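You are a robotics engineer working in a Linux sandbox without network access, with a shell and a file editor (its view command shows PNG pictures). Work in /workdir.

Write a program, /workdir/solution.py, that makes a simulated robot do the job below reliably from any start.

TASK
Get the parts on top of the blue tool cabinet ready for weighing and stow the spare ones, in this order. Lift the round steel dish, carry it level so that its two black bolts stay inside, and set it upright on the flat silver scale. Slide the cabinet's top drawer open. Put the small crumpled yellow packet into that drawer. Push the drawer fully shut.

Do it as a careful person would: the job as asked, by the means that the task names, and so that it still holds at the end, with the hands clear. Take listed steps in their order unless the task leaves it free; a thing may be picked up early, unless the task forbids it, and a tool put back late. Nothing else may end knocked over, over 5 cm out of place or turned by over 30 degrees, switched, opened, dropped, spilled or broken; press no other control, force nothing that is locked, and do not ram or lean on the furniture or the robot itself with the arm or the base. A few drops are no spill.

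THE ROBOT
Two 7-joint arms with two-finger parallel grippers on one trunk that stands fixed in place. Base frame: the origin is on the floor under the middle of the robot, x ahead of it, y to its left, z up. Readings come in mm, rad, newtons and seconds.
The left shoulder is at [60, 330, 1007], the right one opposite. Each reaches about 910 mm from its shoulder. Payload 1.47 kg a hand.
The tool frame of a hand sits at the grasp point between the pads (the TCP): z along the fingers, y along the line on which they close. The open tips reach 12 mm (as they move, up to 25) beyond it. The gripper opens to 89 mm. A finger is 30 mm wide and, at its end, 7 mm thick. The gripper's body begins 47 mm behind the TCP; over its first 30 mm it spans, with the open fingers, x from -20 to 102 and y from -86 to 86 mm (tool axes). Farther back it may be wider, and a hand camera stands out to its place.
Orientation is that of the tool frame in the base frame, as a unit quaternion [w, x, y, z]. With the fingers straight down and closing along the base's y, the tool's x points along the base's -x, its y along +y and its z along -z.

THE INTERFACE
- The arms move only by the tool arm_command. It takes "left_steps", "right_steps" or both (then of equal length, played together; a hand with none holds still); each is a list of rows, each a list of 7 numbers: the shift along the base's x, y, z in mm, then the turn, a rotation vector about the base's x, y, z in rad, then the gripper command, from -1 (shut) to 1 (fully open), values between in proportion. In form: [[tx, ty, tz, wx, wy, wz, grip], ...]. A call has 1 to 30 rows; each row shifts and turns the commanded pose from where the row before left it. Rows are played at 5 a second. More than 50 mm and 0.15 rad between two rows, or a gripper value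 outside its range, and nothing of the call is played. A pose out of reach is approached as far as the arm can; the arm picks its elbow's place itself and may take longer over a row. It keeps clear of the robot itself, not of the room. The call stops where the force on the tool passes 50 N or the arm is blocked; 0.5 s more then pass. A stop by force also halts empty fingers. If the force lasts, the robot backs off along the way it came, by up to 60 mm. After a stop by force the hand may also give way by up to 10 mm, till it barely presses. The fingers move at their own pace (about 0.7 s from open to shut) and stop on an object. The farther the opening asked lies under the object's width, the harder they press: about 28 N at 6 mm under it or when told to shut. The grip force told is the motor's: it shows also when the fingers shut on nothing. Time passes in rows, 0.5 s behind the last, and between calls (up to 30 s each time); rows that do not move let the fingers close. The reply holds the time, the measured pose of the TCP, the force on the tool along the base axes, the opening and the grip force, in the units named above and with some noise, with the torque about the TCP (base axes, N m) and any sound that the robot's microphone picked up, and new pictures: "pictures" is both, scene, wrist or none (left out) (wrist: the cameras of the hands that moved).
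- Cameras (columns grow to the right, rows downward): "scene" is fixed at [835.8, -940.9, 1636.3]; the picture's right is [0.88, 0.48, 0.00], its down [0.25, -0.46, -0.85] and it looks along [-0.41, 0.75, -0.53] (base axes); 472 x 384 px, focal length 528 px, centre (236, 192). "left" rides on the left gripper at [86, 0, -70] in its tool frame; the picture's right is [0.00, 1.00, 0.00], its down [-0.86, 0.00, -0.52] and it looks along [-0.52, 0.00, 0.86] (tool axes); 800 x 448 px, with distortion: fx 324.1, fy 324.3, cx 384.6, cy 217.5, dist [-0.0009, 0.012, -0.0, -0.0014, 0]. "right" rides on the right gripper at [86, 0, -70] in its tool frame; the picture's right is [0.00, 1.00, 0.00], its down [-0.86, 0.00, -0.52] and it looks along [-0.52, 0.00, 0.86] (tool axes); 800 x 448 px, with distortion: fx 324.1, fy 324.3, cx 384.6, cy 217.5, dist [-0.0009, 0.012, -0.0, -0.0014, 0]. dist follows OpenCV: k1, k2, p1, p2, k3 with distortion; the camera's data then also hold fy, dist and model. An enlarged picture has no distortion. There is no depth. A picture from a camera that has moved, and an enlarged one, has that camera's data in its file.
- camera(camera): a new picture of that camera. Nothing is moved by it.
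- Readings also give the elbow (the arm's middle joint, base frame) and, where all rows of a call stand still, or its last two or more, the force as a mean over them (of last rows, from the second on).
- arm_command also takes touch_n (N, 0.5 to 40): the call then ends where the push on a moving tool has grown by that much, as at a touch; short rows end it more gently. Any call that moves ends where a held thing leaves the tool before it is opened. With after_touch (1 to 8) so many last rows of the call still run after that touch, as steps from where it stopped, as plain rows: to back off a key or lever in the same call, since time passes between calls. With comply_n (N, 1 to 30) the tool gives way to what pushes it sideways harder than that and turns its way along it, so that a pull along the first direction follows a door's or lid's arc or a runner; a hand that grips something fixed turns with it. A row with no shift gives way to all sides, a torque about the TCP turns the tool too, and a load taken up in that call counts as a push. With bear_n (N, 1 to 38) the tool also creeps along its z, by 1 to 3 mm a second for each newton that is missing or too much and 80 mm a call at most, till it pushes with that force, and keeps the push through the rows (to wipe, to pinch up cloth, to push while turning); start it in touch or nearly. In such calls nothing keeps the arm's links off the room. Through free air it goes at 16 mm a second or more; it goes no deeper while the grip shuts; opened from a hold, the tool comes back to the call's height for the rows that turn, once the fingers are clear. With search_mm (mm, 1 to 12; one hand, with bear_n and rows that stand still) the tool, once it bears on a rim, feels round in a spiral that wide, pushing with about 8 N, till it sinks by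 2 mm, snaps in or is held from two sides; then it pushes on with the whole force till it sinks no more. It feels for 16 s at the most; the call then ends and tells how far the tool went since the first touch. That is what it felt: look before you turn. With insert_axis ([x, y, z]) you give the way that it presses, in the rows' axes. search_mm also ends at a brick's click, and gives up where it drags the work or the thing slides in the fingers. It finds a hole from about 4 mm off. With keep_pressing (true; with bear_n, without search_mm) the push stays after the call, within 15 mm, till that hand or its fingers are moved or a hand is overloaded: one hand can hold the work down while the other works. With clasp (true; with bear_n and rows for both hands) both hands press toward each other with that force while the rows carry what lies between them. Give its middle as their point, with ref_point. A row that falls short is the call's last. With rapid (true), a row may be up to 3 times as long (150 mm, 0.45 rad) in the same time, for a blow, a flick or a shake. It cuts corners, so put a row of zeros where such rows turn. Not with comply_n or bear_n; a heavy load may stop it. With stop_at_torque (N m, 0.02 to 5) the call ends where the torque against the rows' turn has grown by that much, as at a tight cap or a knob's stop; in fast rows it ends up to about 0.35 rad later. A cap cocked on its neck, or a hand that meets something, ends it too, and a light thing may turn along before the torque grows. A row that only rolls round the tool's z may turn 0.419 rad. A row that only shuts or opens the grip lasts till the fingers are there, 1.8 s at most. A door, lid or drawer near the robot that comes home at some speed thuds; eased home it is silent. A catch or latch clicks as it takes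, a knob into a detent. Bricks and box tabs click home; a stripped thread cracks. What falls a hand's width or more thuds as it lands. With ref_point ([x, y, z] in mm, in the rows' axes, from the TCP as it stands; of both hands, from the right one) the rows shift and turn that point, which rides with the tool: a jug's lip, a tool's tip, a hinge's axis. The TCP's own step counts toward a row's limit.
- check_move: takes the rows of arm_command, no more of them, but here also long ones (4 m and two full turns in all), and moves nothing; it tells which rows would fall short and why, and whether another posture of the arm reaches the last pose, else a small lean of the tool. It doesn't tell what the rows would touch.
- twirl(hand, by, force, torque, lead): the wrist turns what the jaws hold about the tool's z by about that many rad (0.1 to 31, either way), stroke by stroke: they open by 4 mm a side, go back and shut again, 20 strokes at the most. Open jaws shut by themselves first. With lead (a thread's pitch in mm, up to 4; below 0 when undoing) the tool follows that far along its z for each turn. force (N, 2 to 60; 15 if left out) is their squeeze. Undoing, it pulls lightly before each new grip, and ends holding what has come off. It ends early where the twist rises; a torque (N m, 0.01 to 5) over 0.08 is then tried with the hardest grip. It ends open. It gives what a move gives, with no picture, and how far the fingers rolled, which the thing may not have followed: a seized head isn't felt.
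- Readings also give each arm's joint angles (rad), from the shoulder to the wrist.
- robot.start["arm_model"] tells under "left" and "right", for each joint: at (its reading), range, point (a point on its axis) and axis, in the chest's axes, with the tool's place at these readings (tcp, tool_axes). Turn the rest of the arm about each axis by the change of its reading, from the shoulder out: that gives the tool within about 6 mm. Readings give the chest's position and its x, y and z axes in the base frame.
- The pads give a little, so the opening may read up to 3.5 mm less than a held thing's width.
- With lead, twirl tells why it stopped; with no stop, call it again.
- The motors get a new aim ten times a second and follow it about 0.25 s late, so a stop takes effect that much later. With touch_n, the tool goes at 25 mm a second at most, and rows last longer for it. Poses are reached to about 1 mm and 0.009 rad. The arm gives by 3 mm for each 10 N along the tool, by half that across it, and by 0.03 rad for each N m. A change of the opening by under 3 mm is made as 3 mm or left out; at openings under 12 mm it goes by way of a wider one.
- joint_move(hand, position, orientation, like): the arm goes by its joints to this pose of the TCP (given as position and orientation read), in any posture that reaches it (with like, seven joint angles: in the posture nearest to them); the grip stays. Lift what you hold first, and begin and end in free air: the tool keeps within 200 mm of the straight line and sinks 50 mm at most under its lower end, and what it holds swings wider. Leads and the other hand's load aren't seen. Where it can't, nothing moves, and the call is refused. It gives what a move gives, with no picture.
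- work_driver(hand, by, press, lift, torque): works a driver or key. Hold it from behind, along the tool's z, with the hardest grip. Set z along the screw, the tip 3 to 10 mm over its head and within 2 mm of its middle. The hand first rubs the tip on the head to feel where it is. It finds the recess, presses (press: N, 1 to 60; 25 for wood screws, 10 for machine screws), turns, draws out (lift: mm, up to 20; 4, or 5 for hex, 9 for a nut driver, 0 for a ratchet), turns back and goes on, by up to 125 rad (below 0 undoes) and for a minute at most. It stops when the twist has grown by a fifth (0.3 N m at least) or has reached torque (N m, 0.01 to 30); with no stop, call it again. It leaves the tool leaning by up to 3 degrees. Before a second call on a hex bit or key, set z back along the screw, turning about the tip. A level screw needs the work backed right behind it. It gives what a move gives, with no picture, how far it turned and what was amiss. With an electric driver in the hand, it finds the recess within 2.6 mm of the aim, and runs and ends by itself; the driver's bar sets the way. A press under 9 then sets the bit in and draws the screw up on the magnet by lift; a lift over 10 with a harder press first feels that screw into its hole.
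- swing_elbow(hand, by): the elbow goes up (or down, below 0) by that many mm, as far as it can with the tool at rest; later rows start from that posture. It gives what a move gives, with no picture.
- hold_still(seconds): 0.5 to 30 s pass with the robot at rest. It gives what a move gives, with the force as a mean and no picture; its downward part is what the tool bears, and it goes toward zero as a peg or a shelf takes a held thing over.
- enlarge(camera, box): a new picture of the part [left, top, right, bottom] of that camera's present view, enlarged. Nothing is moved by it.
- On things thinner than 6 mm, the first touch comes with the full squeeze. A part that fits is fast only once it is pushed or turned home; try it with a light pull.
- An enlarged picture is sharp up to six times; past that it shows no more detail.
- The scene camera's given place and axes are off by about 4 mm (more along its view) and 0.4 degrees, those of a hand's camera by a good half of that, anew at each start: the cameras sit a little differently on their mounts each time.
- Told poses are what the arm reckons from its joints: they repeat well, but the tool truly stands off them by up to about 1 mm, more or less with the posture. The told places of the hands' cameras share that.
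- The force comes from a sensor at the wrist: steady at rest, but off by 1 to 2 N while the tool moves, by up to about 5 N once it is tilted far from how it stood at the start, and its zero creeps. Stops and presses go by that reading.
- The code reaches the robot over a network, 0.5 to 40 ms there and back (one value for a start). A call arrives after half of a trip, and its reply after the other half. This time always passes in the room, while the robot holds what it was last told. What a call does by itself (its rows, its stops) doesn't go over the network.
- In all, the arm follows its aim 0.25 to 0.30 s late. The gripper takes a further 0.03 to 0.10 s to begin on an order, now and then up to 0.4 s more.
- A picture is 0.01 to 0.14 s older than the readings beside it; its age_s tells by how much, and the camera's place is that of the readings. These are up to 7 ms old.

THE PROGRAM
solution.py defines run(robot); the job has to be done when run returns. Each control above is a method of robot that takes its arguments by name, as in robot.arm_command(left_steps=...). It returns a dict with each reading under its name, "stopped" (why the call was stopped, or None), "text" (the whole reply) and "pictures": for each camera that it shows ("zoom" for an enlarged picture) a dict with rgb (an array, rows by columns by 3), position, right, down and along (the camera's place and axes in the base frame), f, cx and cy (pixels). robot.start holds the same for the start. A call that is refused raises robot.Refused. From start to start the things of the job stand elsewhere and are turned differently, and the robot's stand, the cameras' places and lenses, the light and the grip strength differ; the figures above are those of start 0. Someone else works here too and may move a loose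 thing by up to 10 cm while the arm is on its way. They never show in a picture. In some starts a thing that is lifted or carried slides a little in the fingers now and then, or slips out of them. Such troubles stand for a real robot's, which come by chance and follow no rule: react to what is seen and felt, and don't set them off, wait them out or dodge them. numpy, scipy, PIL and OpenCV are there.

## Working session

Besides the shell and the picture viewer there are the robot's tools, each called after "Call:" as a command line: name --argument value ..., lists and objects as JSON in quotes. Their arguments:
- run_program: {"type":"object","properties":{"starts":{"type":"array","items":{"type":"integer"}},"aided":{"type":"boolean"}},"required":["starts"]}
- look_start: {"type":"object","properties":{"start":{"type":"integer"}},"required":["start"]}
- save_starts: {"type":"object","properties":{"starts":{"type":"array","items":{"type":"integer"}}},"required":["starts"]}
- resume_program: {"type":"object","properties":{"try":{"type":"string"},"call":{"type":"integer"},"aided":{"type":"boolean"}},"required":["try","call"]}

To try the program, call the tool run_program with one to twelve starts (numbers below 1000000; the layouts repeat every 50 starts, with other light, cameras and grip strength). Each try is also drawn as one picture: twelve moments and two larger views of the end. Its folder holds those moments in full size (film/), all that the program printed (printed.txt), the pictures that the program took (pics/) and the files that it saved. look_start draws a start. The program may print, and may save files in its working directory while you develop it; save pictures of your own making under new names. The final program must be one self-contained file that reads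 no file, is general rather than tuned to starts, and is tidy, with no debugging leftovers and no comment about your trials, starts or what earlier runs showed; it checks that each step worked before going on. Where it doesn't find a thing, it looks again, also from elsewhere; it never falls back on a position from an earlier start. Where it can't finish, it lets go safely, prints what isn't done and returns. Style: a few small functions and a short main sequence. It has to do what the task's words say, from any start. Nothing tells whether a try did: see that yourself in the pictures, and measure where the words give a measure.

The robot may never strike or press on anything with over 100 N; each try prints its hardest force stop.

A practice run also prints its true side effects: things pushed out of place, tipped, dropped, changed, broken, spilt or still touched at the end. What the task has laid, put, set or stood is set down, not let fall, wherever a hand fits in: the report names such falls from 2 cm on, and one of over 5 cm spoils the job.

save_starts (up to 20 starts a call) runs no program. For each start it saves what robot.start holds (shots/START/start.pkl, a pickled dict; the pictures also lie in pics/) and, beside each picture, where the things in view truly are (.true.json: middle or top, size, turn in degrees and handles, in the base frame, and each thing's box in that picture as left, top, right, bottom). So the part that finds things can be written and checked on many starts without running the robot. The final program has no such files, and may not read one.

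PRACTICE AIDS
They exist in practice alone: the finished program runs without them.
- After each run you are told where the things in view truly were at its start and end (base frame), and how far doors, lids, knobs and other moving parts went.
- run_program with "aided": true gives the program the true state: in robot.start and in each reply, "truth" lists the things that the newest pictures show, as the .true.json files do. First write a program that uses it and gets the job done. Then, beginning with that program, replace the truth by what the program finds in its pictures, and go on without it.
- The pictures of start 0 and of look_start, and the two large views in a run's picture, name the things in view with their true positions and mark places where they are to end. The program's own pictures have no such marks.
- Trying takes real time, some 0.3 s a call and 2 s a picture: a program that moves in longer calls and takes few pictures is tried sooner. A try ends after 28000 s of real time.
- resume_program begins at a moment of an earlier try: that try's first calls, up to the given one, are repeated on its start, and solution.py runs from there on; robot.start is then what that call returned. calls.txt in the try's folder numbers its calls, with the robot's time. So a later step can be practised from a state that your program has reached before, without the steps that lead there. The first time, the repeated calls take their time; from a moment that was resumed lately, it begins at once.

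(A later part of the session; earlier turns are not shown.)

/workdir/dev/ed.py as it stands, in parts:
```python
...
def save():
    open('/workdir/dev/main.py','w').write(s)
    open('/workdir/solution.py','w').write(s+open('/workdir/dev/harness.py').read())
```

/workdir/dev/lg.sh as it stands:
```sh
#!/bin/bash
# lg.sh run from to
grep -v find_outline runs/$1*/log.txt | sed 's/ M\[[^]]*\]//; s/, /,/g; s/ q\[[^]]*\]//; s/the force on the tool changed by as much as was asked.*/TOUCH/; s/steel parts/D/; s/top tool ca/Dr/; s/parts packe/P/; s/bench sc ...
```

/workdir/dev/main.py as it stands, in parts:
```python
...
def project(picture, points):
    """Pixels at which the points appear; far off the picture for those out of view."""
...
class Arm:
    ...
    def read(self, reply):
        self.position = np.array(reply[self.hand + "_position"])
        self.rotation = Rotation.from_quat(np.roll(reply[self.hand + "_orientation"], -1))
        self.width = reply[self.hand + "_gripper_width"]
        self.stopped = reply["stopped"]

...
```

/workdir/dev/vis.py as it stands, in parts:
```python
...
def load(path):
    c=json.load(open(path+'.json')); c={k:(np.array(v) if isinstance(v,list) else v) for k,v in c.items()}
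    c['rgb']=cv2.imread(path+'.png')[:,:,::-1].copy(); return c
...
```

Call:
run_program --starts '[89,100,103,108,110,112,115,128,130,133,134,139]' --aided true

```text
start 89: the program ran to its end; ended at 174 s after 93 calls; force stops 0; side effects: none; picture: runs/026_start89/film.png
truly, at the start (base frame, mm): steel parts dish middle [662.0, -130.0, 977.0], turned 90.0 degrees; bench scale pan top [627.0, 80.0, 978.0], turned 90.0 degrees; top tool cabinet drawer middle [669.0, -50.0, 872.0], slid to 0.0 (shut 0.0, open 375.0); parts packet middle [730.0, 217.0, 979.0], turned -129.0 degrees; black bolt middle [651.0, -142.0, 978.0], turned 92.0 degrees; bench scale middle [645.0, 80.0, 969.0], turned 90.0 degrees; black bolt middle [662.0, -117.0, 978.0], turned 92.0 degrees; bench scale tare button middle [731.0, 135.0, 979.0], slid to -0.0 (shut 0.0, open 2.0)
truly, at the end (base frame, mm): steel parts dish middle [629.0, 80.0, 995.0], turned 93.0 degrees; bench scale pan top [627.0, 80.0, 978.0], turned 90.0 degrees; top tool cabinet drawer middle [669.0, -50.0, 872.0], slid to 0.0 (shut 0.0, open 375.0); parts packet middle [619.0, 101.0, 871.0], turned -132.0 degrees
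truly, parts that move: top tool cabinet drawer slides from 0 (shut) to 375 (open) mm: 0 at the start, 0 to 299 on the way, 0 at the end; bench scale tare button slides from 0 (shut) to 2 (open) mm: -0 at the start, -0 to -0 on the way, -0 at the end; second tool cabinet drawer slides from 0 (shut) to 375 (open) mm: 0 at the start, 0 to 0 on the way, 0 at the end; third tool cabinet drawer slides from 0 (shut) to 375 (open) mm: 0 at the start, 0 to 0 on the way, 0 at the end; fourth tool cabinet drawer slides from 0 (shut) to 375 (open) mm: 0 at the start, 0 to 0 on the way, 0 at the end
Done.

start 100: the program ran to its end; ended at 172 s after 93 calls; force stops 0; side effects: none; picture: runs/026_start100/film.png
truly, at the start (base frame, mm): steel parts dish middle [676.0, -180.0, 977.0], turned 90.0 degrees; bench scale pan top [638.0, 30.0, 978.0], turned 90.0 degrees; top tool cabinet drawer middle [669.0, -100.0, 872.0], slid to 0.0 (shut 0.0, open 375.0); parts packet middle [585.0, 159.0, 979.0], turned 92.0 degrees; bench scale middle [656.0, 30.0, 969.0], turned 90.0 degrees; bench scale tare button middle [742.0, 85.0, 979.0], slid to -0.0 (shut 0.0, open 2.0); black bolt middle [665.0, -191.0, 978.0], turned 92.0 degrees; black bolt middle [676.0, -167.0, 978.0], turned 92.0 degrees
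truly, at the end (base frame, mm): steel parts dish middle [639.0, 32.0, 995.0], turned 90.0 degrees; bench scale pan top [638.0, 30.0, 978.0], turned 90.0 degrees; top tool cabinet drawer middle [669.0, -100.0, 872.0], slid to 0.0 (shut 0.0, open 375.0); parts packet middle [620.0, 41.0, 871.0], turned 110.0 degrees
truly, parts that move: top tool cabinet drawer slides from 0 (shut) to 375 (open) mm: 0 at the start, 0 to 298.7 on the way, 0 at the end; bench scale tare button slides from 0 (shut) to 2 (open) mm: -0 at the start, -0 to -0 on the way, -0 at the end; second tool cabinet drawer slides from 0 (shut) to 375 (open) mm: 0 at the start, 0 to 0 on the way, 0 at the end; third tool cabinet drawer slides from 0 (shut) to 375 (open) mm: 0 at the start, 0 to 0 on the way, 0 at the end; fourth tool cabinet drawer slides from 0 (shut) to 375 (open) mm: 0 at the start, 0 to 0 on the way, 0 at the end
Done.

start 103: the program ran to its end; ended at 183 s after 98 calls; force stops 0; side effects: none; picture: runs/026_start103/film.png
truly, at the start (base frame, mm): steel parts dish middle [678.0, -80.0, 977.0], turned 90.0 degrees; bench scale pan top [640.0, 130.0, 978.0], turned 90.0 degrees; top tool cabinet drawer middle [669.0, 0.0, 872.0], slid to 0.0 (shut 0.0, open 375.0); parts packet middle [786.0, 271.0, 979.0], turned 43.0 degrees; bench scale middle [658.0, 130.0, 969.0], turned 90.0 degrees; black bolt middle [667.0, -92.0, 978.0], turned 92.0 degrees; black bolt middle [678.0, -67.0, 978.0], turned 92.0 degrees
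truly, at the end (base frame, mm): steel parts dish middle [643.0, 132.0, 995.0], turned 90.0 degrees; bench scale pan top [640.0, 130.0, 978.0], turned 90.0 degrees; top tool cabinet drawer middle [669.0, 0.0, 872.0], slid to 0.0 (shut 0.0, open 375.0)
truly, parts that move: top tool cabinet drawer slides from 0 (shut) to 375 (open) mm: 0 at the start, 0 to 297.9 on the way, 0 at the end; bench scale tare button slides from 0 (shut) to 2 (open) mm: -0 at the start, -0 to -0 on the way, -0 at the end; second tool cabinet drawer slides from 0 (shut) to 375 (open) mm: 0 at the start, 0 to 0 on the way, 0 at the end; third tool cabinet drawer slides from 0 (shut) to 375 (open) mm: 0 at the start, 0 to 0 on the way, 0 at the end; fourth tool cabinet drawer slides from 0 (shut) to 375 (open) mm: 0 at the start, 0 to 0 on the way, 0 at the end
Done.

start 108: the program ran to its end; ended at 145 s after 83 calls; force stops 0; side effects: none; picture: runs/026_start108/film.png
truly, at the start (base frame, mm): steel parts dish middle [526.0, 413.0, 977.0], turned 135.0 degrees; bench scale pan top [351.0, 535.0, 978.0], turned 135.0 degrees; top tool cabinet drawer middle [473.0, 473.0, 872.0], slid to 0.0 (shut 0.0, open 375.0); parts packet middle [337.0, 742.0, 979.0], turned 64.0 degrees; bench scale middle [363.0, 547.0, 969.0], turned 135.0 degrees; black bolt middle [517.0, 422.0, 978.0], turned 137.0 degrees; black bolt middle [527.0, 397.0, 978.0], turned 137.0 degrees; bench scale tare button middle [385.0, 647.0, 979.0], slid to -0.0 (shut 0.0, open 2.0)
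truly, at the end (base frame, mm): steel parts dish middle [352.0, 534.0, 995.0], turned 137.0 degrees; bench scale pan top [351.0, 535.0, 978.0], turned 135.0 degrees; top tool cabinet drawer middle [473.0, 473.0, 872.0], slid to 0.0 (shut 0.0, open 375.0); black bolt middle [343.0, 543.0, 996.0], turned 139.0 degrees; black bolt middle [353.0, 518.0, 996.0], turned 138.0 degrees; bench scale tare button middle [385.0, 647.0, 979.0], slid to -0.0 (shut 0.0, open 2.0); bench scale middle [363.0, 547.0, 969.0], turned 135.0 degrees
truly, parts that move: top tool cabinet drawer slides from 0 (shut) to 375 (open) mm: 0 at the start, 0 to 151.8 on the way, 0 at the end; bench scale tare button slides from 0 (shut) to 2 (open) mm: -0 at the start, -0 to -0 on the way, -0 at the end; second tool cabinet drawer slides from 0 (shut) to 375 (open) mm: 0 at the start, 0 to 0 on the way, 0 at the end; third tool cabinet drawer slides from 0 (shut) to 375 (open) mm: 0 at the start, 0 to 0 on the way, 0 at the end; fourth tool cabinet drawer slides from 0 (shut) to 375 (open) mm: 0 at the start, 0 to 0 on the way, 0 at the end
Done.

start 110: the program ran to its end; ended at 173 s after 101 calls; force stops 0; side effects: none; picture: runs/026_start110/film.png
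truly, at the start (base frame, mm): steel parts dish middle [502.0, -615.0, 977.0], turned 45.0 degrees; bench scale pan top [624.0, -440.0, 978.0], turned 45.0 degrees; top tool cabinet drawer middle [508.0, -509.0, 872.0], slid to 0.0 (shut 0.0, open 375.0); parts packet middle [837.0, -521.0, 979.0], turned 79.0 degrees; black bolt middle [486.0, -616.0, 978.0], turned 47.0 degrees; black bolt middle [511.0, -606.0, 978.0], turned 47.0 degrees; bench scale middle [636.0, -453.0, 969.0], turned 45.0 degrees; bench scale tare button middle [736.0, -475.0, 979.0], slid to -0.0 (shut 0.0, open 2.0); second tool cabinet drawer middle [508.0, -509.0, 779.0], slid to 0.0 (shut 0.0, open 375.0)
truly, at the end (base frame, mm): steel parts dish middle [620.0, -439.0, 995.0], turned 44.0 degrees; bench scale pan top [624.0, -440.0, 978.0], turned 45.0 degrees; top tool cabinet drawer middle [508.0, -509.0, 872.0], slid to 0.0 (shut 0.0, open 375.0); parts packet middle [633.0, -331.0, 871.0], turned 60.0 degrees; oil can middle [523.0, -877.0, 1053.0], turned 65.0 degrees
truly, parts that move: top tool cabinet drawer slides from 0 (shut) to 375 (open) mm: 0 at the start, 0 to 202.7 on the way, 0 at the end; bench scale tare button slides from 0 (shut) to 2 (open) mm: -0 at the start, -0 to -0 on the way, -0 at the end; second tool cabinet drawer slides from 0 (shut) to 375 (open) mm: 0 at the start, 0 to 0 on the way, 0 at the end; third tool cabinet drawer slides from 0 (shut) to 375 (open) mm: 0 at the start, 0 to 0 on the way, 0 at the end; fourth tool cabinet drawer slides from 0 (shut) to 375 (open) mm: 0 at the start, 0 to 0 on the way, 0 at the end
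Done.

start 112: the program ran to its end; ended at 171 s after 93 calls; force stops 0; side effects: none; picture: runs/026_start112/film.png
truly, at the start (base frame, mm): steel parts dish middle [662.0, -230.0, 977.0], turned 90.0 degrees; bench scale pan top [627.0, -20.0, 978.0], turned 90.0 degrees; top tool cabinet drawer middle [669.0, -150.0, 872.0], slid to 0.0 (shut 0.0, open 375.0); parts packet middle [661.0, 112.0, 979.0], turned -7.0 degrees; bench scale middle [645.0, -20.0, 969.0], turned 90.0 degrees; black bolt middle [651.0, -241.0, 978.0], turned 92.0 degrees; black bolt middle [662.0, -217.0, 978.0], turned 92.0 degrees; bench scale tare button middle [731.0, 35.0, 979.0], slid to -0.0 (shut 0.0, open 2.0)
truly, at the end (base frame, mm): steel parts dish middle [629.0, -22.0, 995.0], turned 91.0 degrees; bench scale pan top [627.0, -20.0, 978.0], turned 90.0 degrees; top tool cabinet drawer middle [669.0, -150.0, 872.0], slid to -0.0 (shut 0.0, open 375.0); parts packet middle [623.0, 37.0, 871.0], turned 15.0 degrees
truly, parts that move: top tool cabinet drawer slides from 0 (shut) to 375 (open) mm: 0 at the start, 0 to 298.4 on the way, -0 at the end; bench scale tare button slides from 0 (shut) to 2 (open) mm: -0 at the start, -0 to -0 on the way, -0 at the end; second tool cabinet drawer slides from 0 (shut) to 375 (open) mm: 0 at the start, 0 to 0 on the way, 0 at the end; third tool cabinet drawer slides from 0 (shut) to 375 (open) mm: 0 at the start, 0 to 0 on the way, 0 at the end; fourth tool cabinet drawer slides from 0 (shut) to 375 (open) mm: 0 at the start, 0 to 0 on the way, 0 at the end
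Done.

start 115: the program ran to its end; ended at 179 s after 92 calls; force stops 0; side effects: none; picture: runs/026_start115/film.png
truly, at the start (base frame, mm): steel parts dish middle [673.0, -80.0, 977.0], turned 90.0 degrees; bench scale pan top [635.0, 130.0, 978.0], turned 90.0 degrees; top tool cabinet drawer middle [669.0, 0.0, 872.0], slid to 0.0 (shut 0.0, open 375.0); parts packet middle [718.0, 304.0, 979.0], turned 36.0 degrees; black bolt middle [662.0, -91.0, 978.0], turned 92.0 degrees; black bolt middle [673.0, -67.0, 978.0], turned 92.0 degrees; bench scale middle [653.0, 130.0, 969.0], turned 90.0 degrees; bench scale tare button middle [739.0, 185.0, 979.0], slid to -0.0 (shut 0.0, open 2.0)
truly, at the end (base frame, mm): steel parts dish middle [636.0, 131.0, 995.0], turned 93.0 degrees; bench scale pan top [635.0, 130.0, 978.0], turned 90.0 degrees; top tool cabinet drawer middle [669.0, 0.0, 872.0], slid to 0.0 (shut 0.0, open 375.0)
truly, parts that move: top tool cabinet drawer slides from 0 (shut) to 375 (open) mm: 0 at the start, 0 to 298.2 on the way, 0 at the end; bench scale tare button slides from 0 (shut) to 2 (open) mm: -0 at the start, -0 to -0 on the way, -0 at the end; second tool cabinet drawer slides from 0 (shut) to 375 (open) mm: 0 at the start, 0 to 0 on the way, 0 at the end; third tool cabinet drawer slides from 0 (shut) to 375 (open) mm: 0 at the start, 0 to 0 on the way, 0 at the end; fourth tool cabinet drawer slides from 0 (shut) to 375 (open) mm: 0 at the start, 0 to 0 on the way, 0 at the end
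Done.

start 128: the program ran to its end; ended at 147 s after 83 calls; force stops 0; side effects: none; picture: runs/026_start128/film.png
truly, at the start (base frame, mm): steel parts dish middle [647.0, 392.0, 977.0], turned 135.0 degrees; bench scale pan top [472.0, 514.0, 978.0], turned 135.0 degrees; top tool cabinet drawer middle [544.0, 402.0, 872.0], slid to 0.0 (shut 0.0, open 375.0); parts packet middle [301.0, 578.0, 979.0], turned -141.0 degrees; bench scale middle [484.0, 527.0, 969.0], turned 135.0 degrees
truly, at the end (base frame, mm): steel parts dish middle [474.0, 511.0, 995.0], turned 134.0 degrees; bench scale pan top [472.0, 514.0, 978.0], turned 135.0 degrees; top tool cabinet drawer middle [544.0, 402.0, 872.0], slid to 0.0 (shut 0.0, open 375.0); black bolt middle [466.0, 520.0, 996.0], turned 136.0 degrees; black bolt middle [475.0, 495.0, 996.0], turned 136.0 degrees; bench scale middle [484.0, 527.0, 969.0], turned 135.0 degrees; bench scale tare button middle [506.0, 626.0, 979.0], slid to -0.0 (shut 0.0, open 2.0)
truly, parts that move: top tool cabinet drawer slides from 0 (shut) to 375 (open) mm: 0 at the start, 0 to 149.7 on the way, 0 at the end; bench scale tare button slides from 0 (shut) to 2 (open) mm: -0 at the start, -0 to -0 on the way, -0 at the end; second tool cabinet drawer slides from 0 (shut) to 375 (open) mm: 0 at the start, 0 to 0 on the way, 0 at the end; third tool cabinet drawer slides from 0 (shut) to 375 (open) mm: 0 at the start, 0 to 0 on the way, 0 at the end; fourth tool cabinet drawer slides from 0 (shut) to 375 (open) mm: 0 at the start, 0 to 0 on the way, 0 at the end
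Done.

start 130: the program ran to its end; ended at 171 s after 93 calls; force stops 0; side effects: none; picture: runs/026_start130/film.png
truly, at the start (base frame, mm): steel parts dish middle [700.0, -109.0, 977.0], turned 90.0 degrees; bench scale pan top [662.0, 101.0, 978.0], turned 90.0 degrees; top tool cabinet drawer middle [669.0, -50.0, 872.0], slid to 0.0 (shut 0.0, open 375.0); parts packet middle [749.0, 230.0, 979.0], turned 175.0 degrees
truly, at the end (base frame, mm): steel parts dish middle [661.0, 98.0, 995.0], turned 91.0 degrees; bench scale pan top [662.0, 101.0, 978.0], turned 90.0 degrees; top tool cabinet drawer middle [669.0, -50.0, 872.0], slid to 0.0 (shut 0.0, open 375.0); parts packet middle [633.0, 129.0, 871.0], turned -133.0 degrees
truly, parts that move: top tool cabinet drawer slides from 0 (shut) to 375 (open) mm: 0 at the start, 0 to 298.6 on the way, 0 at the end; second tool cabinet drawer slides from 0 (shut) to 375 (open) mm: 0 at the start, 0 to 0 on the way, 0 at the end; bench scale tare button slides from 0 (shut) to 2 (open) mm: -0 at the start, -0 to -0 on the way, -0 at the end; third tool cabinet drawer slides from 0 (shut) to 375 (open) mm: 0 at the start, 0 to 0 on the way, 0 at the end; fourth tool cabinet drawer slides from 0 (shut) to 375 (open) mm: 0 at the start, 0 to 0 on the way, 0 at the end
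Done.

start 133: the program ran to its end; ended at 159 s after 85 calls; force stops 0; side effects: none; picture: runs/026_start133/film.png
truly, at the start (base frame, mm): steel parts dish middle [428.0, -612.0, 977.0], turned 45.0 degrees; bench scale pan top [549.0, -436.0, 978.0], turned 45.0 degrees; top tool cabinet drawer middle [438.0, -509.0, 872.0], slid to 0.0 (shut 0.0, open 375.0); parts packet middle [675.0, -371.0, 979.0], turned 157.0 degrees; black bolt middle [437.0, -603.0, 978.0], turned 47.0 degrees; black bolt middle [412.0, -612.0, 978.0], turned 47.0 degrees; bench scale middle [562.0, -449.0, 969.0], turned 45.0 degrees; bench scale tare button middle [662.0, -471.0, 979.0], slid to -0.0 (shut 0.0, open 2.0); oil can middle [449.0, -874.0, 1053.0], turned 65.0 degrees; second tool cabinet drawer middle [438.0, -509.0, 779.0], slid to 0.0 (shut 0.0, open 375.0)
truly, at the end (base frame, mm): steel parts dish middle [549.0, -436.0, 995.0], turned 46.0 degrees; bench scale pan top [549.0, -436.0, 978.0], turned 45.0 degrees; top tool cabinet drawer middle [438.0, -509.0, 872.0], slid to 0.0 (shut 0.0, open 375.0); parts packet middle [581.0, -352.0, 875.0], turned 134.0 degrees; oil can middle [449.0, -874.0, 1053.0], turned 65.0 degrees; black bolt middle [533.0, -437.0, 996.0], turned 48.0 degrees; black bolt middle [558.0, -427.0, 996.0], turned 48.0 degrees
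truly, parts that move: top tool cabinet drawer slides from 0 (shut) to 375 (open) mm: 0 at the start, 0 to 152 on the way, 0 at the end; bench scale tare button slides from 0 (shut) to 2 (open) mm: -0 at the start, -0 to -0 on the way, -0 at the end; second tool cabinet drawer slides from 0 (shut) to 375 (open) mm: 0 at the start, 0 to 0 on the way, 0 at the end; third tool cabinet drawer slides from 0 (shut) to 375 (open) mm: 0 at the start, 0 to 0 on the way, 0 at the end; fourth tool cabinet drawer slides from 0 (shut) to 375 (open) mm: 0 at the start, 0 to 0 on the way, 0 at the end
Done.

start 134: the program ran to its end; ended at 169 s after 93 calls; force stops 0; side effects: none; picture: runs/026_start134/film.png
truly, at the start (base frame, mm): steel parts dish middle [787.0, -180.0, 977.0], turned 90.0 degrees; bench scale pan top [749.0, 30.0, 978.0], turned 90.0 degrees; top tool cabinet drawer middle [719.0, -100.0, 872.0], slid to 0.0 (shut 0.0, open 375.0); parts packet middle [810.0, 167.0, 979.0], turned -52.0 degrees
truly, at the end (base frame, mm): steel parts dish middle [752.0, 30.0, 995.0], turned 92.0 degrees; bench scale pan top [749.0, 30.0, 978.0], turned 90.0 degrees; top tool cabinet drawer middle [719.0, -100.0, 872.0], slid to 0.0 (shut 0.0, open 375.0); parts packet middle [673.0, 75.0, 871.0], turned 2.0 degrees
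truly, parts that move: top tool cabinet drawer slides from 0 (shut) to 375 (open) mm: 0 at the start, 0 to 297.3 on the way, 0 at the end; second tool cabinet drawer slides from 0 (shut) to 375 (open) mm: 0 at the start, 0 to 0 on the way, 0 at the end; bench scale tare button slides from 0 (shut) to 2 (open) mm: -0 at the start, -0 to -0 on the way, -0 at the end; third tool cabinet drawer slides from 0 (shut) to 375 (open) mm: 0 at the start, 0 to 0 on the way, 0 at the end; fourth tool cabinet drawer slides from 0 (shut) to 375 (open) mm: 0 at the start, 0 to 0 on the way, 0 at the end
Done.

start 139: the program ran to its end; ended at 182 s after 99 calls; force stops 0; side effects: none; picture: runs/026_start139/film.png
truly, at the start (base frame, mm): steel parts dish middle [662.0, -130.0, 977.0], turned 90.0 degrees; bench scale pan top [627.0, 80.0, 978.0], turned 90.0 degrees; top tool cabinet drawer middle [669.0, -50.0, 872.0], slid to 0.0 (shut 0.0, open 375.0); parts packet middle [730.0, 217.0, 979.0], turned -129.0 degrees; bench scale middle [645.0, 80.0, 969.0], turned 90.0 degrees
truly, at the end (base frame, mm): steel parts dish middle [624.0, 79.0, 995.0], turned 88.0 degrees; bench scale pan top [627.0, 80.0, 978.0], turned 90.0 degrees; top tool cabinet drawer middle [669.0, -50.0, 872.0], slid to 0.0 (shut 0.0, open 375.0); parts packet middle [633.0, 123.0, 871.0], turned -132.0 degrees
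truly, parts that move: top tool cabinet drawer slides from 0 (shut) to 375 (open) mm: 0 at the start, 0 to 293.6 on the way, 0 at the end; second tool cabinet drawer slides from 0 (shut) to 375 (open) mm: 0 at the start, 0 to 0 on the way, 0 at the end; bench scale tare button slides from 0 (shut) to 2 (open) mm: -0 at the start, -0 to -0 on the way, -0 at the end; third tool cabinet drawer slides from 0 (shut) to 375 (open) mm: 0 at the start, 0 to 0 on the way, 0 at the end; fourth tool cabinet drawer slides from 0 (shut) to 375 (open) mm: 0 at the start, 0 to 0 on the way, 0 at the end
Done.
```

```bash
cd /workdir; for s in 103 110 139; do echo == $s; grep -E "hover_over_packet|find_packet|find_drawer" runs/026_start$s/log.txt | grep -E "look|= find" | sed 's/steel parts:[^]]*] //; s/bench scale.*//; s/, /,/g; s/^ *//' | cut -c1-110; done; echo == 133; dev/lg.sh 026_start133 49 68 150
```

```text
== 103
= find_drawer 2.00
= find_drawer 164.00
= find_drawer 296.00
= find_packet [776.9 269.1 979. ]
#64 look<hover_over_packet<stow_packet top tool ca:297.9 parts packe:[786.0,271.0,979.0] 
= find_packet [788.3 273.6 979. ]
#70 look<hover_over_packet<stow_packet top tool ca:297.9 parts packe:[786.0,271.0,979.0] 
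= find_packet [788.9 273.7 979. ]
= find_packet [ 398.9 -131.6  871. ]
= find_drawer 296.00
= find_drawer 2.00
== 110
= find_drawer 3.00
= find_drawer 166.00
= find_drawer 204.00
= find_packet [ 826.7 -512.7  979. ]
#65 look<hover_over_packet<stow_packet top tool ca:202.7 parts packe:[829.0,-440.0,979.0] 
= find_packet [ 829.6 -442.1  979. ]
#71 look<hover_over_packet<stow_packet top tool ca:202.7 parts packe:[829.0,-440.0,979.0] 
= find_packet [ 829.1 -440.3  979. ]
= find_packet None
= find_packet [ 475.7 -179.7  871. ]
= find_drawer 204.00
= find_drawer 3.00
== 139
= find_drawer 1.00
= find_drawer 163.00
= find_drawer 292.00
= find_packet [722.  209.1 979. ]
#65 look<hover_over_packet<stow_packet top tool ca:293.5 parts packe:[730.0,217.0,979.0] 
= find_packet [729.4 219.6 979. ]
#71 look<hover_over_packet<stow_packet top tool ca:293.5 parts packe:[730.0,217.0,979.0] 
= find_packet [728.4 220.9 979. ]
= find_packet [331.1 118.8 871. ]
= find_drawer 292.00
= find_drawer 1.00
== 133
#49 swing_to<view<survey r t91.7 [284.0,-357.5,1300.0] F[-0.1,0.8,-0.4] w88.8
#50 look<view<survey D:[549.0,-436.0,995.0] Dr:152.0 P:[675.0,-371.0,979.0] S:[562.0,-449.0,969.0]
= find_scale Place([ 559.8 -448.8],-44.76)
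= find_dish [ 555.8 -437.3  969. ]/0
= find_dish [ 549.8 -435.8  978. ]/0
= find_dish [ 549.8 -435.8  978. ]/0
= find_bolts n=873
= find_packet [ 668.6 -367.8  979. ]
#51 swing_to<ready<hover_over_packet r t95.3 [430.1,-419.5,1199.7] F[-0.3,0.4,-0.1] w88.8
= packet_berth ([ 467.9 -246.6  882.6],z[ 0.26 -0.04 -0.97] x[ 0.75 -0.62  0.22])
= low_route ([ 668.6 -367.8 1017. ],[ 600.8 -305.3 1017. ],[ 502.7 -208.1 1017. ],[ 467.9 -246.6 1017. ])
#52 can_follow<plan_stowing<hover_over_packet every row is in reach
#53 open_to<hover_over_packet<stow_packet r t99.3 [429.7,-419.0,1199.9] F[-0.1,0.6,0.1] w72.0
#54 go<hover_over_packet<stow_packet r t101.7 [668.5,-368.3,1060.8] F[-0.1,0.2,0.2] w72.0
#55 look<hover_over_packet<stow_packet D:[549.0,-436.0,995.0] Dr:152.0 P:[675.0,-371.0,979.0] S:[562.0,-449.0,969.0]
= find_packet [ 675.8 -370.9  979. ]
#56 go<stow_packet r t102.9 [674.0,-369.4,1035.5] F[-0.2,0.3,0.5] w72.0
#57 go<stow_packet r t105.4 [673.1,-370.8,992.2] F[0.1,0.3,0.3] w72.0
#58 open_to<stow_packet r t107.1 [673.3,-370.6,992.6] F[0.3,0.4,3.1] w44.4
#59 go<stow_packet r t108.1 [673.6,-370.0,1016.4] F[0.2,0.6,0.0] w44.4
#60 stow_packet r t112.4 [468.0,-245.6,899.7] F[-0.1,0.8,-0.1] w44.4
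#61 set_down<stow_packet r t113.9 [468.3,-245.1,890.9] F[-0.1,0.5,0.0] w44.4 !! stopped in row 5 (right hand): TOUCH
#62 open_to<set_down<stow_packet r t115.0 [467.5,-245.4,891.0] F[0.0,0.6,0.3] w72.0
#63 back_off<set_down<stow_packet r t116.4 [451.2,-243.2,953.6] F[0.3,0.6,0.1] w72.0
#64 rise<use<view r t118.1 [451.5,-243.1,1140.1] F[0.3,0.6,0.1] w72.0
#65 swing_to<view<survey r t122.6 [283.5,-357.3,1300.1] F[0.0,0.8,-0.5] w72.0
#66 open_to<view<survey r t123.5 [283.6,-357.3,1300.1] F[0.1,0.9,-0.5] w88.8
#67 look<view<survey D:[549.0,-436.0,995.0] Dr:152.0 P:[472.0,-243.0,875.0]/11 S:[562.0,-449.0,969.0]
= find_scale Place([ 561.3 -447.3],-44.76)
= find_dish [ 555.8 -437.3  969. ]/0
= find_dish [ 549.8 -435.8  978. ]/0
= find_dish [ 549.8 -435.8  978. ]/0
= find_bolts n=889
= find_packet [ 464.2 -248.8  871. ]
#68 swing_to<view<measure_drawer r t126.4 [284.7,-357.7,1300.3] F[0.0,0.8,-0.4] w88.8
```

```bash
cd /workdir; cp dev/main.py solution.py; cp dev/main.py dev/main_v4.py; python3 -c "import ast;ast.parse(open('solution.py').read())"; grep -n -i -E "truth|open\(|harness|start [0-9]|trial|debug|todo" solution.py; wc -l solution.py; tail -36 solution.py
```

```text
650:def drawer_is_open(job):
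816 solution.py


def carry_out(job, step, is_done, tries=8):
    """Do a step until a fresh look shows that it has worked."""
    for _ in range(tries):
        if is_done(job):
            return
        try:
            step(job)
        except (Mishap, job.robot.Refused) as mishap:
            print(f"Looking again: {mishap}.")
            job.arm.let_go()
    if not is_done(job):
        raise Mishap(f"{tries} tries were not enough")


def run(robot):
    job = Job(robot)
    to_do = [("set the dish on the scale", weigh_dish, dish_is_weighed),
             ("open the drawer", open_drawer, drawer_is_open),
             ("put the packet in the drawer", stow_packet, packet_is_stowed),
             ("shut the drawer", shut_drawer, drawer_is_shut),
             ("see that the dish is still on the scale", weigh_dish, dish_is_weighed)]
    try:
        find_cabinet(job)
        while to_do:
            carry_out(job, *to_do[0][1:])
            del to_do[0]
        print("Done." if len(job.bolts) > 1.5 * BOLT_AREA else "Not done: a bolt seems to be missing from the dish.")
    except (Mishap, robot.Refused) as mishap:
        print(f"Not done, as {mishap}: {'; '.join(name for name, *_ in to_do)}.")
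        with suppress(robot.Refused):
            job.arm.let_go()
    for arm in job.arms:
        with suppress(Mishap, robot.Refused):
            arm.park()
```

Call:
run_program --starts '[40,41,42,43,44,45,46,47,48,49]' --aided false

```text
start 40: the program ran to its end; ended at 179 s after 93 calls; force stops 0; side effects: none; picture: runs/027_start40/film.png
truly, at the start (base frame, mm): steel parts dish middle [734.0, -180.0, 977.0], turned 90.0 degrees; bench scale pan top [696.0, 30.0, 978.0], turned 90.0 degrees; top tool cabinet drawer middle [669.0, -100.0, 872.0], slid to 0.0 (shut 0.0, open 375.0); parts packet middle [809.0, 172.0, 979.0], turned -160.0 degrees
truly, at the end (base frame, mm): steel parts dish middle [699.0, 30.0, 995.0], turned 95.0 degrees; bench scale pan top [696.0, 30.0, 978.0], turned 90.0 degrees; top tool cabinet drawer middle [669.0, -100.0, 872.0], slid to -0.0 (shut 0.0, open 375.0); parts packet middle [706.0, -238.0, 871.0], turned -167.0 degrees
truly, parts that move: top tool cabinet drawer slides from 0 (shut) to 375 (open) mm: 0 at the start, 0 to 299.4 on the way, -0 at the end; second tool cabinet drawer slides from 0 (shut) to 375 (open) mm: 0 at the start, 0 to 0 on the way, 0 at the end; bench scale tare button slides from 0 (shut) to 2 (open) mm: -0 at the start, -0 to -0 on the way, -0 at the end; third tool cabinet drawer slides from 0 (shut) to 375 (open) mm: 0 at the start, 0 to 0 on the way, 0 at the end; fourth tool cabinet drawer slides from 0 (shut) to 375 (open) mm: 0 at the start, 0 to 0 on the way, 0 at the end
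Done.

start 41: the program ran to its end; ended at 175 s after 93 calls; force stops 0; side effects: none; picture: runs/027_start41/film.png
truly, at the start (base frame, mm): steel parts dish middle [727.0, -130.0, 977.0], turned 90.0 degrees; bench scale pan top [689.0, 80.0, 978.0], turned 90.0 degrees; top tool cabinet drawer middle [669.0, -50.0, 872.0], slid to 0.0 (shut 0.0, open 375.0); parts packet middle [800.0, 213.0, 979.0], turned 61.0 degrees; black bolt middle [716.0, -141.0, 978.0], turned 92.0 degrees; black bolt middle [727.0, -117.0, 978.0], turned 92.0 degrees
truly, at the end (base frame, mm): steel parts dish middle [689.0, 83.0, 995.0], turned 89.0 degrees; bench scale pan top [689.0, 80.0, 978.0], turned 90.0 degrees; top tool cabinet drawer middle [669.0, -50.0, 872.0], slid to 0.0 (shut 0.0, open 375.0); parts packet middle [625.0, 129.0, 871.0], turned 35.0 degrees
truly, parts that move: top tool cabinet drawer slides from 0 (shut) to 375 (open) mm: 0 at the start, 0 to 298.6 on the way, 0 at the end; second tool cabinet drawer slides from 0 (shut) to 375 (open) mm: 0 at the start, 0 to 0 on the way, 0 at the end; bench scale tare button slides from 0 (shut) to 2 (open) mm: -0 at the start, -0 to -0 on the way, -0 at the end; third tool cabinet drawer slides from 0 (shut) to 375 (open) mm: 0 at the start, 0 to 0 on the way, 0 at the end; fourth tool cabinet drawer slides from 0 (shut) to 375 (open) mm: 0 at the start, 0 to 0 on the way, 0 at the end
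Done.

start 42: the program ran to its end; ended at 168 s after 93 calls; force stops 0; side effects: none; picture: runs/027_start42/film.png
truly, at the start (base frame, mm): steel parts dish middle [733.0, -130.0, 977.0], turned 90.0 degrees; bench scale pan top [695.0, 80.0, 978.0], turned 90.0 degrees; top tool cabinet drawer middle [719.0, -50.0, 872.0], slid to 0.0 (shut 0.0, open 375.0); parts packet middle [639.0, 257.0, 979.0], turned 73.0 degrees; black bolt middle [722.0, -142.0, 978.0], turned 92.0 degrees; bench scale middle [713.0, 80.0, 969.0], turned 90.0 degrees; black bolt middle [733.0, -117.0, 978.0], turned 92.0 degrees
truly, at the end (base frame, mm): steel parts dish middle [699.0, 78.0, 995.0], turned 91.0 degrees; bench scale pan top [695.0, 80.0, 978.0], turned 90.0 degrees; top tool cabinet drawer middle [719.0, -50.0, 872.0], slid to 0.0 (shut 0.0, open 375.0); parts packet middle [683.0, 126.0, 871.0], turned 87.0 degrees
truly, parts that move: top tool cabinet drawer slides from 0 (shut) to 375 (open) mm: 0 at the start, 0 to 298.6 on the way, 0 at the end; second tool cabinet drawer slides from 0 (shut) to 375 (open) mm: 0 at the start, 0 to 0 on the way, 0 at the end; bench scale tare button slides from 0 (shut) to 2 (open) mm: -0 at the start, -0 to -0 on the way, -0 at the end; third tool cabinet drawer slides from 0 (shut) to 375 (open) mm: 0 at the start, 0 to 0 on the way, 0 at the end; fourth tool cabinet drawer slides from 0 (shut) to 375 (open) mm: 0 at the start, 0 to 0 on the way, 0 at the end
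Done.

start 43: the program ran to its end; ended at 208 s after 115 calls; force stops 0; side effects: none; picture: runs/027_start43/film.png
truly, at the start (base frame, mm): steel parts dish middle [768.0, -130.0, 977.0], turned 90.0 degrees; bench scale pan top [730.0, 80.0, 978.0], turned 90.0 degrees; top tool cabinet drawer middle [769.0, -50.0, 872.0], slid to 0.0 (shut 0.0, open 375.0); parts packet middle [848.0, 217.0, 979.0], turned 46.0 degrees
truly, at the end (base frame, mm): steel parts dish middle [729.0, 81.0, 995.0], turned 92.0 degrees; bench scale pan top [730.0, 80.0, 978.0], turned 90.0 degrees; top tool cabinet drawer middle [769.0, -50.0, 872.0], slid to 0.0 (shut 0.0, open 375.0); parts packet middle [725.0, 92.0, 871.0], turned 45.0 degrees
truly, parts that move: top tool cabinet drawer slides from 0 (shut) to 375 (open) mm: 0 at the start, 0 to 297.3 on the way, 0 at the end; second tool cabinet drawer slides from 0 (shut) to 375 (open) mm: 0 at the start, 0 to 0 on the way, 0 at the end; bench scale tare button slides from 0 (shut) to 2 (open) mm: -0 at the start, -0 to -0 on the way, -0 at the end; third tool cabinet drawer slides from 0 (shut) to 375 (open) mm: 0 at the start, 0 to 0 on the way, 0 at the end; fourth tool cabinet drawer slides from 0 (shut) to 375 (open) mm: 0 at the start, 0 to 0 on the way, 0 at the end
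Looking again: the dish slid in the fingers.
Done.

start 44: the program ran to its end; ended at 175 s after 93 calls; force stops 0; side effects: none; picture: runs/027_start44/film.png
truly, at the start (base frame, mm): steel parts dish middle [734.0, -130.0, 977.0], turned 90.0 degrees; bench scale pan top [696.0, 80.0, 978.0], turned 90.0 degrees; top tool cabinet drawer middle [669.0, -50.0, 872.0], slid to 0.0 (shut 0.0, open 375.0); parts packet middle [827.0, 243.0, 979.0], turned -127.0 degrees
truly, at the end (base frame, mm): steel parts dish middle [697.0, 78.0, 995.0], turned 92.0 degrees; bench scale pan top [696.0, 80.0, 978.0], turned 90.0 degrees; top tool cabinet drawer middle [669.0, -50.0, 872.0], slid to 0.0 (shut 0.0, open 375.0); parts packet middle [698.0, -194.0, 871.0], turned -116.0 degrees
truly, parts that move: top tool cabinet drawer slides from 0 (shut) to 375 (open) mm: 0 at the start, 0 to 298.1 on the way, 0 at the end; second tool cabinet drawer slides from 0 (shut) to 375 (open) mm: 0 at the start, 0 to 0 on the way, 0 at the end; bench scale tare button slides from 0 (shut) to 2 (open) mm: -0 at the start, -0 to -0 on the way, -0 at the end; third tool cabinet drawer slides from 0 (shut) to 375 (open) mm: 0 at the start, 0 to 0 on the way, 0 at the end; fourth tool cabinet drawer slides from 0 (shut) to 375 (open) mm: 0 at the start, 0 to 0 on the way, 0 at the end
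Done.

start 45: the program ran to its end; ended at 171 s after 93 calls; force stops 0; side effects: none; picture: runs/027_start45/film.png
truly, at the start (base frame, mm): steel parts dish middle [726.0, -130.0, 977.0], turned 90.0 degrees; bench scale pan top [688.0, 80.0, 978.0], turned 90.0 degrees; top tool cabinet drawer middle [669.0, -50.0, 872.0], slid to 0.0 (shut 0.0, open 375.0); parts packet middle [746.0, 221.0, 979.0], turned -40.0 degrees; bench scale middle [706.0, 80.0, 969.0], turned 90.0 degrees; black bolt middle [715.0, -142.0, 978.0], turned 92.0 degrees; black bolt middle [726.0, -117.0, 978.0], turned 92.0 degrees
truly, at the end (base frame, mm): steel parts dish middle [690.0, 81.0, 995.0], turned 93.0 degrees; bench scale pan top [688.0, 80.0, 978.0], turned 90.0 degrees; top tool cabinet drawer middle [669.0, -50.0, 872.0], slid to 0.0 (shut 0.0, open 375.0); parts packet middle [630.0, 131.0, 871.0], turned -44.0 degrees
truly, parts that move: top tool cabinet drawer slides from 0 (shut) to 375 (open) mm: 0 at the start, 0 to 297.6 on the way, 0 at the end; second tool cabinet drawer slides from 0 (shut) to 375 (open) mm: 0 at the start, 0 to 0 on the way, 0 at the end; bench scale tare button slides from 0 (shut) to 2 (open) mm: -0 at the start, -0 to -0 on the way, -0 at the end; third tool cabinet drawer slides from 0 (shut) to 375 (open) mm: 0 at the start, 0 to 0 on the way, 0 at the end; fourth tool cabinet drawer slides from 0 (shut) to 375 (open) mm: 0 at the start, 0 to 0 on the way, 0 at the end
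Done.

start 46: the program ran to its end; ended at 162 s after 85 calls; force stops 0; side effects: none; picture: runs/027_start46/film.png
truly, at the start (base frame, mm): steel parts dish middle [425.0, -609.0, 977.0], turned 45.0 degrees; bench scale pan top [547.0, -434.0, 978.0], turned 45.0 degrees; top tool cabinet drawer middle [438.0, -509.0, 872.0], slid to 0.0 (shut 0.0, open 375.0); parts packet middle [694.0, -407.0, 979.0], turned -45.0 degrees; black bolt middle [409.0, -610.0, 978.0], turned 47.0 degrees; black bolt middle [434.0, -600.0, 978.0], turned 47.0 degrees; bench scale middle [559.0, -446.0, 969.0], turned 45.0 degrees; bench scale tare button middle [659.0, -468.0, 979.0], slid to -0.0 (shut 0.0, open 2.0)
truly, at the end (base frame, mm): steel parts dish middle [547.0, -438.0, 995.0], turned 45.0 degrees; bench scale pan top [547.0, -434.0, 978.0], turned 45.0 degrees; top tool cabinet drawer middle [438.0, -509.0, 872.0], slid to 0.0 (shut 0.0, open 375.0); parts packet middle [528.0, -355.0, 871.0], turned 38.0 degrees; oil can middle [446.0, -871.0, 1053.0], turned 65.0 degrees; black bolt middle [531.0, -439.0, 996.0], turned 47.0 degrees; black bolt middle [556.0, -429.0, 996.0], turned 47.0 degrees; bench scale middle [559.0, -446.0, 969.0], turned 45.0 degrees
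truly, parts that move: top tool cabinet drawer slides from 0 (shut) to 375 (open) mm: 0 at the start, 0 to 149.2 on the way, 0 at the end; bench scale tare button slides from 0 (shut) to 2 (open) mm: -0 at the start, -0 to -0 on the way, -0 at the end; second tool cabinet drawer slides from 0 (shut) to 375 (open) mm: 0 at the start, 0 to 0 on the way, 0 at the end; third tool cabinet drawer slides from 0 (shut) to 375 (open) mm: 0 at the start, 0 to 0 on the way, 0 at the end; fourth tool cabinet drawer slides from 0 (shut) to 375 (open) mm: 0 at the start, 0 to 0 on the way, 0 at the end
Done.

start 47: the program ran to its end; ended at 179 s after 93 calls; force stops 0; side effects: none; picture: runs/027_start47/film.png
truly, at the start (base frame, mm): steel parts dish middle [767.0, -180.0, 977.0], turned 90.0 degrees; bench scale pan top [729.0, 30.0, 978.0], turned 90.0 degrees; top tool cabinet drawer middle [719.0, -100.0, 872.0], slid to 0.0 (shut 0.0, open 375.0); parts packet middle [922.0, 106.0, 979.0], turned 163.0 degrees
truly, at the end (base frame, mm): steel parts dish middle [724.0, 33.0, 995.0], turned 88.0 degrees; top tool cabinet drawer middle [719.0, -100.0, 872.0], slid to 0.0 (shut 0.0, open 375.0); parts packet middle [750.0, -238.0, 871.0], turned 101.0 degrees
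truly, parts that move: top tool cabinet drawer slides from 0 (shut) to 375 (open) mm: 0 at the start, 0 to 299.4 on the way, 0 at the end; second tool cabinet drawer slides from 0 (shut) to 375 (open) mm: 0 at the start, 0 to 0 on the way, 0 at the end; bench scale tare button slides from 0 (shut) to 2 (open) mm: -0 at the start, -0 to -0 on the way, -0 at the end; third tool cabinet drawer slides from 0 (shut) to 375 (open) mm: 0 at the start, 0 to 0 on the way, 0 at the end; fourth tool cabinet drawer slides from 0 (shut) to 375 (open) mm: 0 at the start, 0 to 0 on the way, 0 at the end
Done.

start 48: the program ran to its end; ended at 172 s after 93 calls; force stops 0; side effects: none; picture: runs/027_start48/film.png
truly, at the start (base frame, mm): steel parts dish middle [738.0, -130.0, 977.0], turned 90.0 degrees; bench scale pan top [700.0, 80.0, 978.0], turned 90.0 degrees; top tool cabinet drawer middle [669.0, -50.0, 872.0], slid to 0.0 (shut 0.0, open 375.0); parts packet middle [649.0, 244.0, 979.0], turned 77.0 degrees; black bolt middle [727.0, -142.0, 978.0], turned 92.0 degrees
truly, at the end (base frame, mm): steel parts dish middle [701.0, 79.0, 995.0], turned 89.0 degrees; bench scale pan top [700.0, 80.0, 978.0], turned 90.0 degrees; top tool cabinet drawer middle [669.0, -50.0, 872.0], slid to 0.0 (shut 0.0, open 375.0); parts packet middle [611.0, 130.0, 871.0], turned 90.0 degrees
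truly, parts that move: top tool cabinet drawer slides from 0 (shut) to 375 (open) mm: 0 at the start, 0 to 299 on the way, 0 at the end; second tool cabinet drawer slides from 0 (shut) to 375 (open) mm: 0 at the start, 0 to 0 on the way, 0 at the end; bench scale tare button slides from 0 (shut) to 2 (open) mm: -0 at the start, -0 to -0 on the way, -0 at the end; third tool cabinet drawer slides from 0 (shut) to 375 (open) mm: 0 at the start, 0 to 0 on the way, 0 at the end; fourth tool cabinet drawer slides from 0 (shut) to 375 (open) mm: 0 at the start, 0 to 0 on the way, 0 at the end
Done.

start 49: the program ran to its end; ended at 170 s after 92 calls; force stops 0; side effects: none; picture: runs/027_start49/film.png
truly, at the start (base frame, mm): steel parts dish middle [775.0, -80.0, 977.0], turned 90.0 degrees; bench scale pan top [737.0, 130.0, 978.0], turned 90.0 degrees; top tool cabinet drawer middle [719.0, 0.0, 872.0], slid to 0.0 (shut 0.0, open 375.0); parts packet middle [667.0, 269.0, 979.0], turned -72.0 degrees
truly, at the end (base frame, mm): steel parts dish middle [736.0, 129.0, 995.0], turned 91.0 degrees; bench scale pan top [737.0, 130.0, 978.0], turned 90.0 degrees; top tool cabinet drawer middle [719.0, 0.0, 872.0], slid to -0.0 (shut 0.0, open 375.0)
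truly, parts that move: top tool cabinet drawer slides from 0 (shut) to 375 (open) mm: 0 at the start, 0 to 297 on the way, -0 at the end; bench scale tare button slides from 0 (shut) to 2 (open) mm: -0 at the start, -0 to -0 on the way, -0 at the end; second tool cabinet drawer slides from 0 (shut) to 375 (open) mm: 0 at the start, 0 to 0 on the way, 0 at the end; third tool cabinet drawer slides from 0 (shut) to 375 (open) mm: 0 at the start, 0 to 0 on the way, 0 at the end; fourth tool cabinet drawer slides from 0 (shut) to 375 (open) mm: 0 at the start, 0 to 0 on the way, 0 at the end
Done.
```

```bash
cd /workdir/dev; cat > t_final.py <<'EOF'
import glob,json,numpy as np
from PIL import Image,ImageDraw
from main import project
ends={40:(699,30),41:(689,83),42:(699,78),43:(729,81),44:(697,78),45:(690,81),46:(547,-438),47:(724,33),48:(701,79),49:(736,129)}
W=Image.new('RGB',(1500,600+336))
for i,(s,p) in enumerate(ends.items()):
    fs=[f for f in sorted(glob.glob(f'../runs/027_start{s}/pics/*.png')) if 'scene' not in f]
    j={k:(np.array(v) if isinstance(v,list) else v) for k,v in json.load(open(fs[-1][:-4]+'.json')).items()}
    c=project(j,np.array([*p,995.]))
    im=Image.open(fs[-1]).convert('RGB').crop((int(c[0]-75),int(c[1]-75),int(c[0]+75),int(c[1]+75))).resize((300,300),Image.LANCZOS)
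    ImageDraw.Draw(im).text((4,4),str(s),fill=(255,255,0)); W.paste(im,(i%5*300,i//5*300))
for k,f in enumerate((fs[-3],fs[-2])): W.paste(Image.open(f).convert('RGB').resize((600,336)),(k*600,600))
W.save('/tmp/final.png')
EOF
python3 t_final.py; cmp main.py ../solution.py && echo same; grep -il -E "leant|thud|fell|dropped" ../runs/027_start*/calls.txt ../runs/027_start*/printed.txt
```

```text
same
```

View /tmp/final.png

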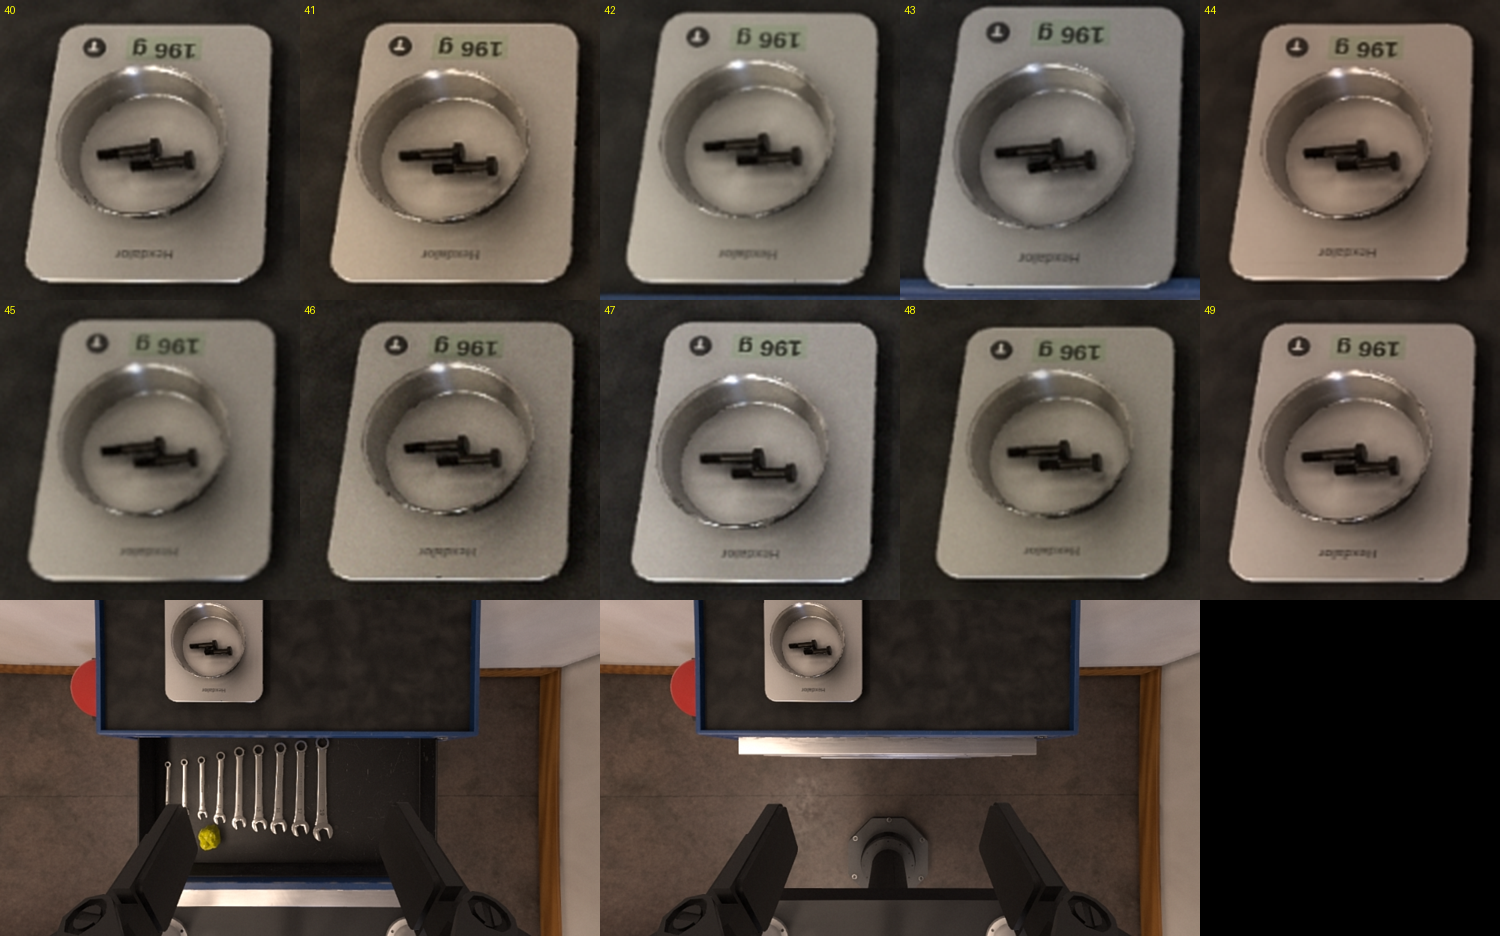

